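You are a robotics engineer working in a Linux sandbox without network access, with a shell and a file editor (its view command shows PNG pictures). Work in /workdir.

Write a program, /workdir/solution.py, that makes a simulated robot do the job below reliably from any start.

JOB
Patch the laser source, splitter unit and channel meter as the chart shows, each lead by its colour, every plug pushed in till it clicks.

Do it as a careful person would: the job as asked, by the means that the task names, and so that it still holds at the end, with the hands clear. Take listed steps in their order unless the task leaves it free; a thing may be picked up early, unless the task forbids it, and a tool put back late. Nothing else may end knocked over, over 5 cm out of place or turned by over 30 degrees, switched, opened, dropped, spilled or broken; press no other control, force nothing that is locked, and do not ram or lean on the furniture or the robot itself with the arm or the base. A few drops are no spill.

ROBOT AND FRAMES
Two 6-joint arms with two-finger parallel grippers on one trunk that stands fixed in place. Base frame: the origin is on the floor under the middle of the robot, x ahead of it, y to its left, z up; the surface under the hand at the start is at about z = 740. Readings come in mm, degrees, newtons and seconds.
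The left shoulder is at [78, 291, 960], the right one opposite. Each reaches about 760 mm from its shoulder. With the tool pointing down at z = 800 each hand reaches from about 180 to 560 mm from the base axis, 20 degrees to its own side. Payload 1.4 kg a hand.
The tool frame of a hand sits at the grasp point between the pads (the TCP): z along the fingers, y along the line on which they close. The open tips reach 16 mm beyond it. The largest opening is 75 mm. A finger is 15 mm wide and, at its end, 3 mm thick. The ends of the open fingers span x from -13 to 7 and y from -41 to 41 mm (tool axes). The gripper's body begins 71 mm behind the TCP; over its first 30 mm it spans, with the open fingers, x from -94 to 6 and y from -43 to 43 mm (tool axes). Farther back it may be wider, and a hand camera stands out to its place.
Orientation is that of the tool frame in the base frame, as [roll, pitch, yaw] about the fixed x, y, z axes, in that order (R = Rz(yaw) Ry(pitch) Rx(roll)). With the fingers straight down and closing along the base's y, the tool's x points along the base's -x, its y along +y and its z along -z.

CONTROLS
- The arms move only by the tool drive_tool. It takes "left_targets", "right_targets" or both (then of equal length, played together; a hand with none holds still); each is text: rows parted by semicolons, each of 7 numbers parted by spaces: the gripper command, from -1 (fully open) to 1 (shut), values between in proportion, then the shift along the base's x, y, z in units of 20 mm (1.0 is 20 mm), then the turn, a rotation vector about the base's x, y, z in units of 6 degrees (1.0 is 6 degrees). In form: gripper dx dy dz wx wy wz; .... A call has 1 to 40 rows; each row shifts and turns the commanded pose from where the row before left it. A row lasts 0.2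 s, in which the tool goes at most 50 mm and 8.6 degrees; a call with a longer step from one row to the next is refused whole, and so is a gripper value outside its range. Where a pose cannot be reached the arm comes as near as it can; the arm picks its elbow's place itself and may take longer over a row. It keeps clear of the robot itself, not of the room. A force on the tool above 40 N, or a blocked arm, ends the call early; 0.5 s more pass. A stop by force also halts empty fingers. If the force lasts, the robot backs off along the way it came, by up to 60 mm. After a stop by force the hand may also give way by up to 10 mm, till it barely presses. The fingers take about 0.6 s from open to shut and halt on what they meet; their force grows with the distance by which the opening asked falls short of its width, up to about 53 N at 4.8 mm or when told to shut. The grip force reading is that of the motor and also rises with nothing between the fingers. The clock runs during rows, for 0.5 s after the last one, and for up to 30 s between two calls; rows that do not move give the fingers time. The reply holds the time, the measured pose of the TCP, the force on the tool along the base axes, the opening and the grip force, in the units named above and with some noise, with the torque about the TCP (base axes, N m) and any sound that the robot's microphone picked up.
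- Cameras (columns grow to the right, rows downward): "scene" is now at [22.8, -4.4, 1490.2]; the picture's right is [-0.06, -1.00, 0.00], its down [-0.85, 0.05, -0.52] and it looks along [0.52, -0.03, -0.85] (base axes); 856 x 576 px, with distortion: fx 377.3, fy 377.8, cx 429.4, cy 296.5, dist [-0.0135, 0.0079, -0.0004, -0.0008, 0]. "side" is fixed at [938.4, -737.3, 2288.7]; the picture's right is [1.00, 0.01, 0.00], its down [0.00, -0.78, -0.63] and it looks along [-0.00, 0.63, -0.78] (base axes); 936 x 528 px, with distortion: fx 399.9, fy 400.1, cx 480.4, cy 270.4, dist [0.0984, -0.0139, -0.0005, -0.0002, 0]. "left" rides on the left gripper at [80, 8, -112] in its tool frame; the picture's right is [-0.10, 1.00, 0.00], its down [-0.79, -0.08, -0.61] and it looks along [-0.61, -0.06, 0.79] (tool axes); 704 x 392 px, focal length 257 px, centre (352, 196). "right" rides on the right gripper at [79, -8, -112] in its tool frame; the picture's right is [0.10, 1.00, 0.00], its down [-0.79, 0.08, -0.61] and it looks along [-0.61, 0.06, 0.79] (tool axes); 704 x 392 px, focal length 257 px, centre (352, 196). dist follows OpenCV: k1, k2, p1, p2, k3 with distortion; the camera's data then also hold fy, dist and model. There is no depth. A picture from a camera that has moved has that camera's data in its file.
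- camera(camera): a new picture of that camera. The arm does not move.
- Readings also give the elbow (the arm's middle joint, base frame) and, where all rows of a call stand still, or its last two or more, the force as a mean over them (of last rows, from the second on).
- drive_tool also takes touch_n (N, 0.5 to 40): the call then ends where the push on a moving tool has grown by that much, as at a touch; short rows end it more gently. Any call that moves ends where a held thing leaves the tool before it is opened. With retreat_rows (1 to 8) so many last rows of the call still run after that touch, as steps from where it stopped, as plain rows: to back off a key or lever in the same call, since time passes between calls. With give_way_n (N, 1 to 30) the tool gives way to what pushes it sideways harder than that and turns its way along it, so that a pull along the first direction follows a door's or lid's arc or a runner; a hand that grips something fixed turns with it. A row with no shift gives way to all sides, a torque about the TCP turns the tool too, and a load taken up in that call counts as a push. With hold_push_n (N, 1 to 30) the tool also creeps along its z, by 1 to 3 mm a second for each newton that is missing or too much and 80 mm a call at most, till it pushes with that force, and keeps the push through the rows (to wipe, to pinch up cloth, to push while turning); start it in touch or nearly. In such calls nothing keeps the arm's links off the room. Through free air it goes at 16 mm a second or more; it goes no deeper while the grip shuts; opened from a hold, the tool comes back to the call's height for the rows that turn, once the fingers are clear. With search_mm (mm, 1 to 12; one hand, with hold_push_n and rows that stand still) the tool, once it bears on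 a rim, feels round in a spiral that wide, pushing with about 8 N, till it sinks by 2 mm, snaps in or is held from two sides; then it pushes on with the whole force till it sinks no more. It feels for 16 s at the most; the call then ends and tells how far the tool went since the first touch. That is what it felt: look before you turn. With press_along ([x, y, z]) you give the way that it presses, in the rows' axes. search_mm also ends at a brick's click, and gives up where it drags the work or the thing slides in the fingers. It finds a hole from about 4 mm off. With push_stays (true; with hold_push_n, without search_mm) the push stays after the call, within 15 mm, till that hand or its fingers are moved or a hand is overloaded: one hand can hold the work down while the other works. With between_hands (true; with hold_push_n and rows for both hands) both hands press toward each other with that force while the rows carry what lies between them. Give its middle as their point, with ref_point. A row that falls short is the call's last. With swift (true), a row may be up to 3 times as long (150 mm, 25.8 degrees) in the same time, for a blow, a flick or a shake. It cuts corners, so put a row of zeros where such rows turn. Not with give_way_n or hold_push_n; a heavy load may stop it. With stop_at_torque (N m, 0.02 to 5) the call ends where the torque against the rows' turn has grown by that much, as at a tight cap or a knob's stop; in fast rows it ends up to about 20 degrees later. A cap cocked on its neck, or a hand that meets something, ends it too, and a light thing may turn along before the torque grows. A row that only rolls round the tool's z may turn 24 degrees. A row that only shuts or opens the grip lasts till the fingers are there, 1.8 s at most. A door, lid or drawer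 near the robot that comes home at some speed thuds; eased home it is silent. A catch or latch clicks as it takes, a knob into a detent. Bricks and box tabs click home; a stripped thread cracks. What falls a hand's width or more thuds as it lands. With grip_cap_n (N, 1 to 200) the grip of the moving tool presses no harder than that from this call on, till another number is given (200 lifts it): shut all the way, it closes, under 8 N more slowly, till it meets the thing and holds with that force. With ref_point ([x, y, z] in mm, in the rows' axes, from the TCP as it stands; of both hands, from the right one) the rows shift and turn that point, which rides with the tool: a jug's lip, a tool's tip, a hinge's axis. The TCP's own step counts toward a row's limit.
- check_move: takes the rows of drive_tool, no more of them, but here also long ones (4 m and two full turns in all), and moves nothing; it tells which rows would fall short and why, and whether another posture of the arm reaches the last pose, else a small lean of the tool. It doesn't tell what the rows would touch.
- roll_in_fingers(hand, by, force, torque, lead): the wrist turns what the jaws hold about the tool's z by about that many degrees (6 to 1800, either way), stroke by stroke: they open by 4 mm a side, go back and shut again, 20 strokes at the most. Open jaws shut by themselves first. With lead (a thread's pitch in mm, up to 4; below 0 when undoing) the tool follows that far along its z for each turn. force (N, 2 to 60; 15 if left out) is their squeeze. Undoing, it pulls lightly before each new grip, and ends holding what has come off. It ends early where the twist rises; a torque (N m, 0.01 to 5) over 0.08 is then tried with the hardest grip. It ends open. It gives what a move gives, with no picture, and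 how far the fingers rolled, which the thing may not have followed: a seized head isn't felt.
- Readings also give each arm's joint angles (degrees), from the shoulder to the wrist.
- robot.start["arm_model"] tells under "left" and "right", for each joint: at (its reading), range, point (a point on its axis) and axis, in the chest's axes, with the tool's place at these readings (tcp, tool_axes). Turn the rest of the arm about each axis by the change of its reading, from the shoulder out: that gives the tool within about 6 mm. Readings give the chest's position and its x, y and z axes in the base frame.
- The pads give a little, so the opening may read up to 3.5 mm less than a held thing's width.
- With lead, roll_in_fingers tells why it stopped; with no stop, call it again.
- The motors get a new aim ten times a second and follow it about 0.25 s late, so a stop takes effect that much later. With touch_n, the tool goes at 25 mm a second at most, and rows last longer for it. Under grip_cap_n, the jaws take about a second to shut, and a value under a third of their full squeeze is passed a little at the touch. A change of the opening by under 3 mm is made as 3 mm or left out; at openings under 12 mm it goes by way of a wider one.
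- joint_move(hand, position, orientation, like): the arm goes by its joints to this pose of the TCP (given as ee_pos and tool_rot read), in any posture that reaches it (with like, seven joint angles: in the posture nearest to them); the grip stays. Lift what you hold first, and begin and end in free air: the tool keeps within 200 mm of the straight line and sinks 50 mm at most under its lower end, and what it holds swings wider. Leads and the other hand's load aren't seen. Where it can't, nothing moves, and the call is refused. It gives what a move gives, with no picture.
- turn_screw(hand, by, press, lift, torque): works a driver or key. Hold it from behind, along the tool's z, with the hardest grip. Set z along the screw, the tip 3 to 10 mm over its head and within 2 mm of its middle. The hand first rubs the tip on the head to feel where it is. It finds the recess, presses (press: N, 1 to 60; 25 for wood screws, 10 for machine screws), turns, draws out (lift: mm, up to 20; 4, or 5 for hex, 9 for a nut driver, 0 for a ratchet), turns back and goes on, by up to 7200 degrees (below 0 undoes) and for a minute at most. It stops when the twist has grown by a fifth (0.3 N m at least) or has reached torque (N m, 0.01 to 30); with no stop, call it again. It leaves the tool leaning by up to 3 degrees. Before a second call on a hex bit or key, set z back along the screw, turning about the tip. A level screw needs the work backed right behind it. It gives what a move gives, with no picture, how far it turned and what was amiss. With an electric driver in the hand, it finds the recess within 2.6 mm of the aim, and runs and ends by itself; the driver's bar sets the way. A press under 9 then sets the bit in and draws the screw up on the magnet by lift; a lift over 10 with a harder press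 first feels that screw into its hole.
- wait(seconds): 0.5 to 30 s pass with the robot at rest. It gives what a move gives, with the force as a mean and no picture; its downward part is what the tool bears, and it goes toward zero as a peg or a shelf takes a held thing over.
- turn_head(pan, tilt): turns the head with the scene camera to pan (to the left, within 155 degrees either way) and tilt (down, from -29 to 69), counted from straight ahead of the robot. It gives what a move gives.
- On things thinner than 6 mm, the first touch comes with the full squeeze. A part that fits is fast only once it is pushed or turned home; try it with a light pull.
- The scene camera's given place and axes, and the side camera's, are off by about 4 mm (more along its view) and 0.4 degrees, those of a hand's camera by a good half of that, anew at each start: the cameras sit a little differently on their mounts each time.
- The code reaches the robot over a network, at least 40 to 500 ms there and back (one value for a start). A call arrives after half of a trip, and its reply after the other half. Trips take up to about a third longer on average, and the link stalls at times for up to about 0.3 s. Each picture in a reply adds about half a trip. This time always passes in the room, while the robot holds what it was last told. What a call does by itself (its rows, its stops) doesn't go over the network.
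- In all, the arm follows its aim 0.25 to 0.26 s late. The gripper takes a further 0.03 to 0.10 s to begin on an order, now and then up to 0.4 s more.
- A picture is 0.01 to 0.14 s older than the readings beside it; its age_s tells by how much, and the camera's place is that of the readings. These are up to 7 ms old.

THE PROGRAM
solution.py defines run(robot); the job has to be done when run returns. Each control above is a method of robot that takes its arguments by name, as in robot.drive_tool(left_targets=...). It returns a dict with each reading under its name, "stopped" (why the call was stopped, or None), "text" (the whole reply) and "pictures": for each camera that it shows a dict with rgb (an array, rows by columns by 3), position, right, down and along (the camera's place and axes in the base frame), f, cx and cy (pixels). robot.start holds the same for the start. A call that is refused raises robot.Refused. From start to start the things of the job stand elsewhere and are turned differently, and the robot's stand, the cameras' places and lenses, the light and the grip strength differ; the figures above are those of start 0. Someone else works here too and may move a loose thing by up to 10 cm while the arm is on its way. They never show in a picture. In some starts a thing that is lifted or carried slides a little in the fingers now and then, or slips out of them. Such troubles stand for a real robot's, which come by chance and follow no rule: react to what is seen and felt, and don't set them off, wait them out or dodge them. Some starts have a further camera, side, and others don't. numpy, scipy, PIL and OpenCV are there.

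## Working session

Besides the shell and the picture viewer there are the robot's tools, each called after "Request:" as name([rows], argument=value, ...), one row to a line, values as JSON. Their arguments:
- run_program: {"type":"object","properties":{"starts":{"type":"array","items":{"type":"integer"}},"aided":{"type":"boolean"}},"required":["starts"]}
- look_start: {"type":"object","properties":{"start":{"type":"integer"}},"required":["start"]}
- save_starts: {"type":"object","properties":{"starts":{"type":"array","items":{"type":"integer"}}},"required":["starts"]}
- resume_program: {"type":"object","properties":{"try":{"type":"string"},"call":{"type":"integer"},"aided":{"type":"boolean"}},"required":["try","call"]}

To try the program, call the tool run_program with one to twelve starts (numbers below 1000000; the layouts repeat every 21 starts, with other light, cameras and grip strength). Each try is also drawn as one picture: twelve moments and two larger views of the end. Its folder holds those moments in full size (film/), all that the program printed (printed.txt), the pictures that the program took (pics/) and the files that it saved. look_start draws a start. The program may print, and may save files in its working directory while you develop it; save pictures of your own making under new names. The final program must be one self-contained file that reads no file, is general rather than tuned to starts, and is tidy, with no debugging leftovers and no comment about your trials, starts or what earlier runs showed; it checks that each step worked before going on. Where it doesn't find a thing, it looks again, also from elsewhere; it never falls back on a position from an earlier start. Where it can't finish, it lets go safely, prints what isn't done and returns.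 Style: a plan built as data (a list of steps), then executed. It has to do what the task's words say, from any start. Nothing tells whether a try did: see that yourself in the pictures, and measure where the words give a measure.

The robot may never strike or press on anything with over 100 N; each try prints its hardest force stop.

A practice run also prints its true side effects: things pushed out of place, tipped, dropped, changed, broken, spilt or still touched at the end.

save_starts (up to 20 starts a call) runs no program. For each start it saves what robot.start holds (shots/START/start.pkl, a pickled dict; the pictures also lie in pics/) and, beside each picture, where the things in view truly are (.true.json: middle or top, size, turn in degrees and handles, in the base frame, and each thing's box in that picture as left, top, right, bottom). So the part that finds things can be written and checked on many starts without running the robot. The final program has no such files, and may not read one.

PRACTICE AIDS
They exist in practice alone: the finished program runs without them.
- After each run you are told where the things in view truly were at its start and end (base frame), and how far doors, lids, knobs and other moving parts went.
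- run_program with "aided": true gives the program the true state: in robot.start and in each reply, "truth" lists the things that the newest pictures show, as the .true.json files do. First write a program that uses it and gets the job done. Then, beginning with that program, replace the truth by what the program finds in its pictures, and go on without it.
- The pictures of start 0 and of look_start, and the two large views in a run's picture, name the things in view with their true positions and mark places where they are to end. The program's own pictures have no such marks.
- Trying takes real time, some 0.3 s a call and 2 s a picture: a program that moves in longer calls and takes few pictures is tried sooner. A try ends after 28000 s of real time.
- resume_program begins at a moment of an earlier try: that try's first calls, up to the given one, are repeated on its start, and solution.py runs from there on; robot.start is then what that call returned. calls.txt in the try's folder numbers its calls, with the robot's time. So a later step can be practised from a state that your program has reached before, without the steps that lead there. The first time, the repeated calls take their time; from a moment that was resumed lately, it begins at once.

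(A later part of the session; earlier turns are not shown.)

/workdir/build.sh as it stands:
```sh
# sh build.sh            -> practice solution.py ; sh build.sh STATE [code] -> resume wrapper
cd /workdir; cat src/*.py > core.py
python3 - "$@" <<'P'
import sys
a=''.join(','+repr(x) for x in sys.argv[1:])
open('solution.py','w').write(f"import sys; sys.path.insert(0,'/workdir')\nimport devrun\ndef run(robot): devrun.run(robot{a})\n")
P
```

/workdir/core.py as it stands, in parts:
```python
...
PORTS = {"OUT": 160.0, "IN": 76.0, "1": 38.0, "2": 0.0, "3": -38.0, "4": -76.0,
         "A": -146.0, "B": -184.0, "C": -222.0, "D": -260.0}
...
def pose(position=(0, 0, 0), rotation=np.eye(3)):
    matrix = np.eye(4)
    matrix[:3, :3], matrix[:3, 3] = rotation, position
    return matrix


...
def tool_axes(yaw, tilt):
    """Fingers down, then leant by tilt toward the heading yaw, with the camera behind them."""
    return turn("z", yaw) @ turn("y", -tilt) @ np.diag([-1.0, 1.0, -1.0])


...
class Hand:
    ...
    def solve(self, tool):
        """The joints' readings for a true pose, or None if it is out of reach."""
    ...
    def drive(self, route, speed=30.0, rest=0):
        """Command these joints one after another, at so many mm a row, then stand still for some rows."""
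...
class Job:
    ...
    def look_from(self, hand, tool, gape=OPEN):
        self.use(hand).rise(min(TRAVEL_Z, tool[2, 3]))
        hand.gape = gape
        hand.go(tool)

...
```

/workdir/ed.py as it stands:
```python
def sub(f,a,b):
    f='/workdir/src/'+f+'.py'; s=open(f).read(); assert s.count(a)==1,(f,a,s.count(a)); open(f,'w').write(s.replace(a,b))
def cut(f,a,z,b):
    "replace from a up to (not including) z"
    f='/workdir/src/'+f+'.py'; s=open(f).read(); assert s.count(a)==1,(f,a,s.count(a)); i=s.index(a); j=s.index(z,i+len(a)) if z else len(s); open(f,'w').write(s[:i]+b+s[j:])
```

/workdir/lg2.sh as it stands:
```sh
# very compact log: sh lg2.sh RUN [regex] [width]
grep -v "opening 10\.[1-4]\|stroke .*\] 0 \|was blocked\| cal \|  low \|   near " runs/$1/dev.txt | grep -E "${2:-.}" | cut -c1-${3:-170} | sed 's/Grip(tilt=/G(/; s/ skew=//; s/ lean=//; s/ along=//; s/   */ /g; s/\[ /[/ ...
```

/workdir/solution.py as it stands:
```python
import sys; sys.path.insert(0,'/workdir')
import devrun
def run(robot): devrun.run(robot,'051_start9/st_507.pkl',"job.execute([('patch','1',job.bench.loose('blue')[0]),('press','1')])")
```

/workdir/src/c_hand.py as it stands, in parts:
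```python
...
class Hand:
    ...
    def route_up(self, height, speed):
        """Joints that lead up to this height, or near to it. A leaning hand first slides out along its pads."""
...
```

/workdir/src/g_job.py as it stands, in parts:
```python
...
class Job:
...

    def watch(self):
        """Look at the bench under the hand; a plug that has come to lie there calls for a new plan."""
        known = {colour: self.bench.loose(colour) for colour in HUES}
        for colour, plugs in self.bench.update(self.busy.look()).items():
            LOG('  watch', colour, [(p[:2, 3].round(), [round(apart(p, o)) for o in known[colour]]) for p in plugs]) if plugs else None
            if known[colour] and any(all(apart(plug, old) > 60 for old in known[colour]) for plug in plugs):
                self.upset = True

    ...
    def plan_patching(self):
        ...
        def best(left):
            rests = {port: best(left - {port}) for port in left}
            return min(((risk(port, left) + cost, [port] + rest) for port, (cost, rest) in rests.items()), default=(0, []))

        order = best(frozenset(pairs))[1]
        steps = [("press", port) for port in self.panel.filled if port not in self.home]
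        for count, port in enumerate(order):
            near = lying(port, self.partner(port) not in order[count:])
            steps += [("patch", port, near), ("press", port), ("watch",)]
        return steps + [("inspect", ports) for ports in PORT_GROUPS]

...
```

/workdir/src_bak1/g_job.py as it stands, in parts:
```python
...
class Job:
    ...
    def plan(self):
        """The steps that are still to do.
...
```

```bash
cd /workdir && cat > e7.py <<'E'
from ed import *
sub('g_job','''    def watch(self):
        """Look at the bench under the hand; a plug that has come to lie there calls for a new plan."""
''','''    def watch(self, port):
        """Look at the bench before this port; a plug that has come to lie there calls for a new plan."""
        tool = pose((-55, PORTS[port], 115), tool_axes(0, 0))
        if self.busy.solve(tool) is not None:
            self.look_from(self.busy, tool, self.busy.gape)
''')
sub('g_job','("watch",)]','("watch", port)]')
E
python3 e7.py; cat >> devrun.py <<'E'
_load4=load
def load(name,robot=None):
    job=_load4(name,robot); job.upset=False
    return job
E
sh build.sh 051_start9/st_263.pkl "job.execute([('watch','3')]); job.work()"; python3 -c "
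import devrun
from core import *
job=devrun.load('runs/051_start9/st_263.pkl'); h=job.busy
h.drive([]); print(h.tool()[:3,3], h.route_up(50,12), job.panel.filled)
for p in PORTS: print(p,[hh.solve(pose((-55, PORTS[p], 115), tool_axes(0, 0))) is not None for hh in job.hands.values()])
"
```

```text
[-17.78 -39.15  96.41] [] {'D': 'green', 'A': 'orange', '3': 'green'}
OUT [True, False]
IN [True, False]
1 [True, False]
2 [True, False]
3 [True, False]
4 [True, True]
A [False, True]
B [False, True]
C [False, True]
D [False, True]
```

```bash
cd /workdir && cat > e8.py <<'E'
from ed import *
sub('g_job','''        tool = pose((-55, PORTS[port], 115), tool_axes(0, 0))
        if self.busy.solve(tool) is not None:
            self.look_from(self.busy, tool, self.busy.gape)
''','''        for tilt in (0, 10, 20):
            tool = pose((-55 + tilt / 2, PORTS[port], 115), tool_axes(0, tilt))
            if self.busy.solve(tool) is not None:
                self.look_from(self.busy, tool, self.busy.gape)
                break
''')
E
python3 e8.py; sh build.sh 051_start9/st_263.pkl "job.execute([('watch','3')]); job.work()"
```

```text
(no output)
```

Request:
resume_program(try="051_start9", call=263, aided=true)

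```text
start 9: the program ran to its end; ended at 1050 s after 581 calls; force stops 2, the hardest at 41 N; side effects: none; picture: runs/054_start9/film.png
truly, at the start (base frame, mm): red test lead middle [313.0, -97.0, 742.0]; red test plug middle [287.0, 130.0, 745.0], turned 7.0 degrees; red test plug middle [340.0, -324.0, 745.0], turned -173.0 degrees; yellow test lead middle [262.0, 99.0, 742.0]; yellow test plug middle [286.0, 326.0, 745.0], turned -6.0 degrees; yellow test plug middle [238.0, -128.0, 745.0], turned 174.0 degrees; blue test lead middle [332.0, 41.0, 742.0]; blue test plug middle [341.0, 269.0, 745.0], turned -3.0 degrees; blue test plug middle [326.0, -188.0, 746.0], turned 178.0 degrees; green test lead middle [360.0, 133.0, 742.0]; green test plug middle [363.0, 361.0, 745.0], turned -1.0 degrees; green test plug middle [358.0, -96.0, 745.0], turned 179.0 degrees; orange test lead middle [390.0, -34.0, 742.0]; orange test plug middle [408.0, 194.0, 745.0], turned -5.0 degrees; orange test plug middle [372.0, -262.0, 745.0], turned 175.0 degrees
truly, at the end (base frame, mm): red test lead middle [334.0, -74.0, 757.0]; red test plug middle [438.0, -1.0, 782.0], turned -90.0 degrees; red test plug middle [438.0, -109.0, 782.0], turned -90.0 degrees; yellow test lead middle [328.0, 157.0, 759.0]; yellow test plug middle [438.0, 235.0, 782.0], turned -90.0 degrees; yellow test plug middle [438.0, 151.0, 782.0], turned -90.0 degrees; blue test lead middle [364.0, -24.0, 765.0]; blue test plug middle [438.0, 113.0, 782.0], turned 90.0 degrees; blue test plug middle [438.0, -147.0, 782.0], turned -90.0 degrees; green test lead middle [332.0, -60.0, 756.0]; green test plug middle [438.0, 37.0, 782.0], turned -90.0 degrees; green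 test plug middle [438.0, -185.0, 782.0], turned -90.0 degrees; orange test lead middle [368.0, -25.0, 756.0]; orange test plug middle [438.0, 75.0, 783.0], turned 90.0 degrees; orange test plug middle [438.0, -71.0, 782.0], turned -90.0 degrees; splice deck middle [310.0, -690.0, 746.0], turned -93.0 degrees
port 1: the grip on the blue plug is 0.0 mm wide
port 2: the orange plug lies on its narrow side
```

```bash
cd /workdir; sed 's/   */ /g' runs/054_start9/dev.txt | grep -v " low \|find_near\|stroke\| near \|hold \|renew\|opening 10" | cut -c1-175 | sed 's/Grip(tilt=/G(/; s/ skew=//; s/ lean=//; s/ along=//; s/array//g' | head -60; grep -c . runs/054_start9/dev.txt; grep "stroke [3-9]" runs/054_start9/dev.txt
```

```text
[ 266 p 1 319] watch orange [(([-60., 125.]), [4])]
[ 266 p 1 319] plan 
[ 266 p 1 319] plan 
[ 266 p 1 319] plan 
[ 266 p 1 319] plan C(-129,-289) 4(-172,79) 2(-60,125) 1(-118,215) IN(-220,-230) OUT(-171,278) B(-112,-426)
[ 268 p 2 327] fetch blue C [-130.44 -279.14 4.91] -91 right G(20,180,0,-41.0) 3.1 T(326 -178 745 y-90 t93 z739-752)
[ 277 p 4 335] touch share 0.98 miss [-0.67 -1.51 0.69] [-130.63 -278.84 5.15] True T(326 -178 745 y-90 t93 z739-752)
[ 278 p 4 336] opening 5.4
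[ 278 p 4 336] draw back
[ 284 p 4 341] move to [-151.46 -206.91 4.9 ] -45.84 -0.0
[ 296 p 4 354] laid T(290 -115 745 y-54 t90 z740-750)
[ 299 p 5 361] fetch blue C [-149.06 -211.54 4.59] -54 right G(35,0,0,-22.5) 1.4 T(290 -115 745 y-54 t90 z740-750)
[ 308 p 7 369] touch share 0.89 miss [-2.51 0.88 0.44] [-148.98 -212.69 4.4 ] True T(290 -115 745 y-54 t90 z740-750)
[ 330 p 13 389] enter [0. 0.] [ 0.99 -0.16 -0.15] [ 3.43 0.27 -0.52] T(431 -147 782 y0 t90 z777-787)
[ 336 p 13 412] pressed C True [11.27 0.95 -0.08] T(438 -147 782 y0 t89 z777-788)
[ 344 p 15 425] fetch red 4 [-172.56 81.35 4.98] 97 right G(35,0,0,-22.5) 3.2 T(287 130 745 y97 t90 z740-750)
[ 353 p 17 434] touch share 0.91 miss [ 0.78 -0.04 -0.15] [-171.67 75.43 5.13] False T(287 130 745 y97 t90 z740-750)
[ 396 p 25 468] enter [0. 0.] [-6.41 -0.13 -4.47] [-6.4 -0.13 -4.49] T(427 -1 777 y1 t88 z771-782)
[ 417 p 32 484] enter [0. 0.] [-0.04 0.35 0.07] [2.06 0.36 0.03] T(431 -1 782 y0 t90 z777-787)
[ 423 p 32 507] pressed 4 True [9.19 0.7 0.46] T(438 -1 782 y0 t90 z777-787)
[ 428 p 33 513] watch orange [(([-62., 126.]), [1])]
[ 428 p 33 513] watch blue [(([ 9., -18.]), [232])]
[ 428 p 33 513] plan 
[ 428 p 33 513] plan 1(9,-18)
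[ 433 p 34 524] fetch blue 1 [ 7.54 -20.79 5.52] -64 T(452 80 747 y117 t90 z740-755)
[ 433 p 34 524] pull -1.79 left G(20,0,0,-41.0) [-29.54 9.28 2. ] 24.58 [-90.84 19.36 0. ] 23.85
[ 440 p 35 535] opening 0.0
[ 440 p 35 535] TROUBLE 1 the grip on the blue plug is 0.0 mm wide
[ 445 p 36 543] fetch blue 1 [ 0.74 -9.84 6.63] -66 left G(3,0,24,-41.0) 6.5 T(445 90 748 y114 t90 z740-755)
[ 456 p 38 553] touch share 0.43 miss [ 0.18 0.47 -0.89] [ -0.28 -10.16 7.5 ] True T(445 90 748 y114 t90 z740-755)
[ 457 p 38 554] opening 5.1
[ 457 p 38 554] move to [-67.26 -14.69 4.9 ] -68.0 24.0
[ 466 p 38 565] laid T(382 88 746 y95 t90 z740-751)
[ 469 p 39 567] fetch blue 1 [-70.26 -13.43 4.58] -85 left G(35,0,0,-22.5) 0.1 T(383 88 745 y95 t90 z740-750)
[ 469 p 39 567] plan 
[ 469 p 39 567] plan 1(-70,-13) 2(-62,126) IN(-221,-231) OUT(-167,278) B(-112,-426)
[ 471 p 40 570] fetch blue 1 [-70.15 -12.72 4.82] -85 left G(35,0,0,-22.5) 0.1 T(383 88 745 y95 t90 z740-750)
[ 479 p 42 577] touch share 0.81 miss [-1.84 0.4 0.28] [-70.46 -14.05 5.39] True T(383 89 745 y95 t92 z739-751)
[ 503 p 50 599] enter [0. 0.] [-0.13 -1.68 -0.7 ] [-0.15 -1.71 -0.69] T(427 112 780 y-180 t92 z774-786)
[ 524 p 56 615] enter [0. 0.] [ 1.22 -0.12 0.3 ] [ 3.21 -0.1 0.39] T(432 113 781 y-180 t93 z774-787)
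[ 528 p 56 628] pressed 1 True [ 8.22 -0.82 0.46] T(438 113 781 y-180 t92 z775-787)
[ 533 p 57 634] watch orange [(([-62., 125.]), [1])]
[ 537 p 58 644] fetch orange 2 [-65.49 127.65 4.22] 94 right G(30,-12,0,-22.5) 1.4 T(395 172 746 y4 t90 z740-751)
[ 545 p 60 650] touch share 0.77 miss [-2.57 0.43 0.71] [-64.12 130.38 4.78] False T(395 172 746 y4 t90 z740-751)
[ 546 p 60 652] opening 9.0
[ 546 p 60 652] TROUBLE 2 the orange plug lies on its narrow side
[ 552 p 61 667] fetch orange 2 [-62.58 126.57 4.47] 89 left G(3,0,0,-9.0) 0.6 T(393 174 746 y-1 t91 z739-752)
[ 562 p 63 675] touch share 0.95 miss [-2.86 -2.83 -0.64] [-62.36 129.1 3.64] True T(393 174 746 y-1 t91 z739-752)
[ 563 p 63 677] opening 8.8
[ 583 p 63 694] offer -70 -73.0 45
[ 587 p 65 700] offered 0.82 [-5.58 3.62 -0.9 -2.19 5.08 1.65] 2.89
[ 589 p 65 702] taking [-0.51 -0.63 0.91] T(356 7 847 y-177 t91 z840-855)
[ 593 p 65 705] taking [0.59 0.46 0.43] T(356 6 847 y-177 t91 z840-855)
[ 596 p 65 707] taking [-0.24 0.33 -0.02] T(356 6 848 y-177 t91 z840-855)
[ 599 p 67 709] taken [-2.22 -3.31 -1.23 -0.19 -0.36 0.04]
[ 623 p 74 732] enter [0. 0.] [ 3.13 0.37 -0.71] [ 4.09 0.4 -0.84] T(431 75 786 y-179 t82 z777-795)
[ 629 p 74 757] pressed 2 False [ 4.94 1.45 -1.85] T(432 75 785 y-180 t83 z777-794)
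[ 635 p 75 770] depth 2 0.98 [ 2.97 -0.28 0.63] True T(432 75 785 y-180 t84 z777-792)
[ 644 p 78 778] regrip [-0.38 -0.29 1.21 0.13 0.05 0.12]
[ 648 p 78 793] pressed 2 False [ 5.26 1.34 -0.55] T(433 75 784 y-180 t85 z777-792)
176
[ 336 p 13   412]   stroke 31 [11.27  0.95 -0.08] 1 T(438 -147 782 y0 t89 z777-788)
[ 423 p 32   507]   stroke 31 [9.19 0.7  0.46] 1 T(438 -1 782 y0 t90 z777-787)
[ 629 p 74   757]   stroke 32 [ 4.94  1.45 -1.85] 0 T(432 75 785 y-180 t83 z777-794)
[ 647 p 78   790]   stroke 31 [ 5.01  0.49 -0.34] 0 T(433 75 784 y-180 t85 z777-792)
[ 648 p 78   793]   stroke 38 [ 5.26  1.34 -0.55] 0 T(433 75 784 y-180 t85 z777-792)
[ 668 p 82   825]   stroke 31 [ 7.05 -0.09 -0.47] 0 T(436 75 783 y-180 t87 z777-790)
[ 669 p 82   831]   stroke 38 [ 9.28 -0.29 -0.27] 1 T(438 75 783 y-180 t87 z777-789)
[ 670 p 82   834]   stroke 42 [10.65 -0.89 -0.7 ] 1 T(438 75 783 y-180 t87 z777-790)
```

```bash
cd /workdir && cat > t_pitch.py <<'E'
import re,glob,sys,numpy as np
np.set_printoptions(precision=2,suppress=True,linewidth=200)
rows=[]
for f in sorted(sum([glob.glob(f'runs/{p}*/dev.txt') for p in sys.argv[1:]],[])):
    hs=[];over=False;cur=None;st=[]
    for l in open(f):
        b=l[l.index(']')+1:].strip()
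        if b.startswith('fetch'): over=False;hs=[];st=[]
        if b.startswith('taken'): over=True
        m=re.search(r'T\((-?\d+) (-?\d+) (\d+) y(-?\d+) t(\d+)',b)
        if b.startswith('hold') and m:
            v=[float(x) for x in re.findall(r'-?\d+\.?\d*(?:e-?\d+)?',b.split('T(')[0])]; hs.append(v[:4]+[int(m[4]),int(m[5])])
        if b.startswith('stroke'): st.append(int(b.split()[1]))
        if b.startswith('pressed') and hs:
            ok='True' in b; h=hs[-1]
            rows.append((f[5:-8],b.split()[1],int(over),int(abs(h[4])>90),len(hs),h[0],hs[0][3],h[3],h[5]-90,st[-2] if ok and len(st)>1 else 99)); hs=[]
A=np.array([r[2:] for r in rows],float)
print(len(A))
for r in rows:
    if abs(r[8])>=3 or r[9]>27 or r[2]: print(*r)
for over in (0,1):
  for fl in (0,1):
    B=A[(A[:,0]==over)&(A[:,1]==fl)]
    if len(B)>2: print('over',over,'flip',fl,len(B),'meas',B[:,5].mean(),B[:,5].std(),'true',B[:,6].mean(),B[:,6].std(),'fit',np.polyfit(B[:,5],B[:,6],1),np.corrcoef(B[:,5],B[:,6])[0,1])
for t in range(0,9):
    B=A[np.abs(A[:,6])==t]
    if len(B): print(t,len(B),np.median(B[:,7]),(B[:,7]>27).mean())
E
python3 t_pitch.py 044 045 048 051 052 054; ls runs/054_start9/pics | sort -n | head -3
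```

```text
306
044_start10 D 1 1 2 0.68 -1.14 -3.37 1 12
044_start13 OUT 0 0 4 0.82 0.07 -3.33 0 99
044_start13 D 1 1 2 0.65 -0.21 -2.51 0 12
044_start13 A 1 1 2 0.68 1.93 -1.68 0 32
044_start13 B 1 1 4 0.59 -2.74 -2.76 1 17
044_start8 D 1 1 2 0.72 -1.29 -2.96 1 22
045_start11 D 1 1 2 0.67 1.32 0.08 0 22
045_start3 1 0 0 2 0.74 -1.3 -3.06 1 99
045_start3 A 1 0 3 0.66 3.19 0.6 -1 12
045_start3 B 1 1 3 0.64 2.49 1.47 0 22
045_start7 2 0 0 5 0.76 6.5 4.46 -4 32
045_start7 1 0 0 2 0.82 1.65 0.63 -3 99
045_start7 B 0 0 2 0.83 1.14 -0.48 0 99
045_start7 1 0 0 3 0.77 1.79 -2.77 0 99
045_start7 3 1 1 2 0.72 2.22 -0.37 1 12
045_start7 OUT 1 1 2 0.71 -4.12 -2.0 1 22
048_start11 A 0 0 2 0.81 8.38 -1.96 3 99
048_start14 B 1 1 4 0.68 -2.2 -0.41 1 22
048_start4 D 1 1 3 0.63 0.95 0.11 1 22
048_start6 B 1 0 3 0.68 -3.71 2.41 -7 99
048_start7 OUT 0 1 2 0.78 2.12 0.41 0 32
048_start7 C 1 1 2 0.65 1.88 -3.58 1 22
048_start7 D 1 1 2 0.71 0.37 -0.19 0 27
048_start7 A 0 0 3 0.87 6.67 3.63 -4 99
051_start1 C 1 1 3 0.68 0.54 -6.92 0 22
051_start14 D 1 1 3 0.64 -0.73 -1.35 1 22
051_start14 OUT 0 0 3 0.71 6.73 3.6 -4 99
051_start15 B 1 1 2 0.63 0.14 -6.26 0 22
051_start15 OUT 1 0 3 0.64 0.34 -0.4 0 22
051_start16 OUT 1 0 2 0.56 -0.97 -5.9 1 27
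051_start18 3 0 0 2 0.83 4.73 3.09 -3 17
051_start18 C 0 1 3 0.68 4.58 -5.65 7 99
051_start19 B 1 0 3 0.62 -2.84 -4.51 1 22
051_start9 2 1 1 3 0.74 0.76 -0.81 0 17
052_start25 D 1 1 2 0.63 0.42 -2.46 0 22
052_start25 B 0 0 2 0.82 4.51 3.21 -3 32
052_start30 2 1 1 2 0.54 -1.27 -2.73 1 22
052_start33 D 0 0 2 0.8 6.38 3.51 -4 99
054_start9 2 1 1 2 0.53 0.37 -8.98 0 99
over 0 flip 0 275 meas -0.38814545454545457 1.4956802698946277 true 0.06181818181818182 0.7861276577088966 fit [-0.2  -0.01] -0.37224009925434676
over 0 flip 1 6 meas -2.376666666666667 3.256847487303567 true 1.5 2.565800719723442 fit [-0.38  0.59] -0.4870505799842049
over 1 flip 0 5 meas -1.56 3.1403885109966887 true -1.2 2.9933259094191533 fit [-0.76 -2.38] -0.7923230369400924
over 1 flip 1 20 meas -2.3840000000000003 2.512208988121808 true 0.5 0.5 fit [0.04 0.58] 0.17594077646002315
0 229 22.0 0.026200873362445413
1 60 17.0 0.016666666666666666
2 7 17.0 0.0
3 4 65.5 0.75
4 4 99.0 1.0
7 2 99.0 1.0
302_right.json
302_right.png
305_right.json
```

```bash
cd /workdir && ls && wc -l src/*.py && cat build.sh final.sh
```

```text
__pycache__
build.sh
core.py
dev.py
devlog.py
devrun.py
devtail.txt
drv.txt
e1.py
e2.py
e3.py
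e4.py
e5.py
e6.py
e7.py
e8.py
ed.py
errfit.py
ex
exp_common.py
final.sh
hh.pkl
lab.py
lg.sh
lg2.sh
lg3.sh
lg4.sh
meas.py
mont.py
off.py
org_raw.pkl
ortho.py
pics
runs
sfm.py
sfm2.py
shots
solution.py
src
src_bak1
src_bak2
src_bak3
src_bak4
src_bak5
start0
t_ba.py
t_bent.py
t_cal.py
t_chart.py
t_depth.py
t_dims.py
t_ent.py
t_ext.py
t_f2.py
t_fing.py
t_fs.py
t_fs2.py
t_give.py
t_hand.py
t_hh.py
t_hold.py
t_hue.py
t_ih.py
t_j.py
t_lay.py
t_lean.py
t_loops.py
t_m.py
t_map.py
t_meet.py
t_meet2.py
t_order.py
t_org.py
t_out.py
t_pitch.py
t_plan.py
t_pnp.py
t_pnp2.py
t_pnp3.py
t_pull.py
t_pull2.py
t_reach.py
t_reach2.py
t_reach3.py
t_replay.py
t_res.py
t_roll.py
t_side.py
t_top.py
t_tow.py
t_tow2.py
t_v.py
t_wall.py
t_z.py
v
   216 src/a_geometry.py
   273 src/b_panel.py
   194 src/bb_plug.py
   279 src/c_hand.py
   183 src/d_bench.py
   171 src/e_grip.py
   367 src/f_work.py
   616 src/g_job.py
  2299 total
# sh build.sh            -> practice solution.py ; sh build.sh STATE [code] -> resume wrapper
cd /workdir; cat src/*.py > core.py
python3 - "$@" <<'P'
import sys
a=''.join(','+repr(x) for x in sys.argv[1:])
open('solution.py','w').write(f"import sys; sys.path.insert(0,'/workdir')\nimport devrun\ndef run(robot): devrun.run(robot{a})\n")
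P
# self-contained solution.py without the practice hooks
cd /workdir; cat src/*.py | grep -v "^ *LOG(" > solution.py; grep -n "LOG\|TRUTH\|SAVE" solution.py; python3 -c "import ast;ast.parse(open('solution.py').read())"
```

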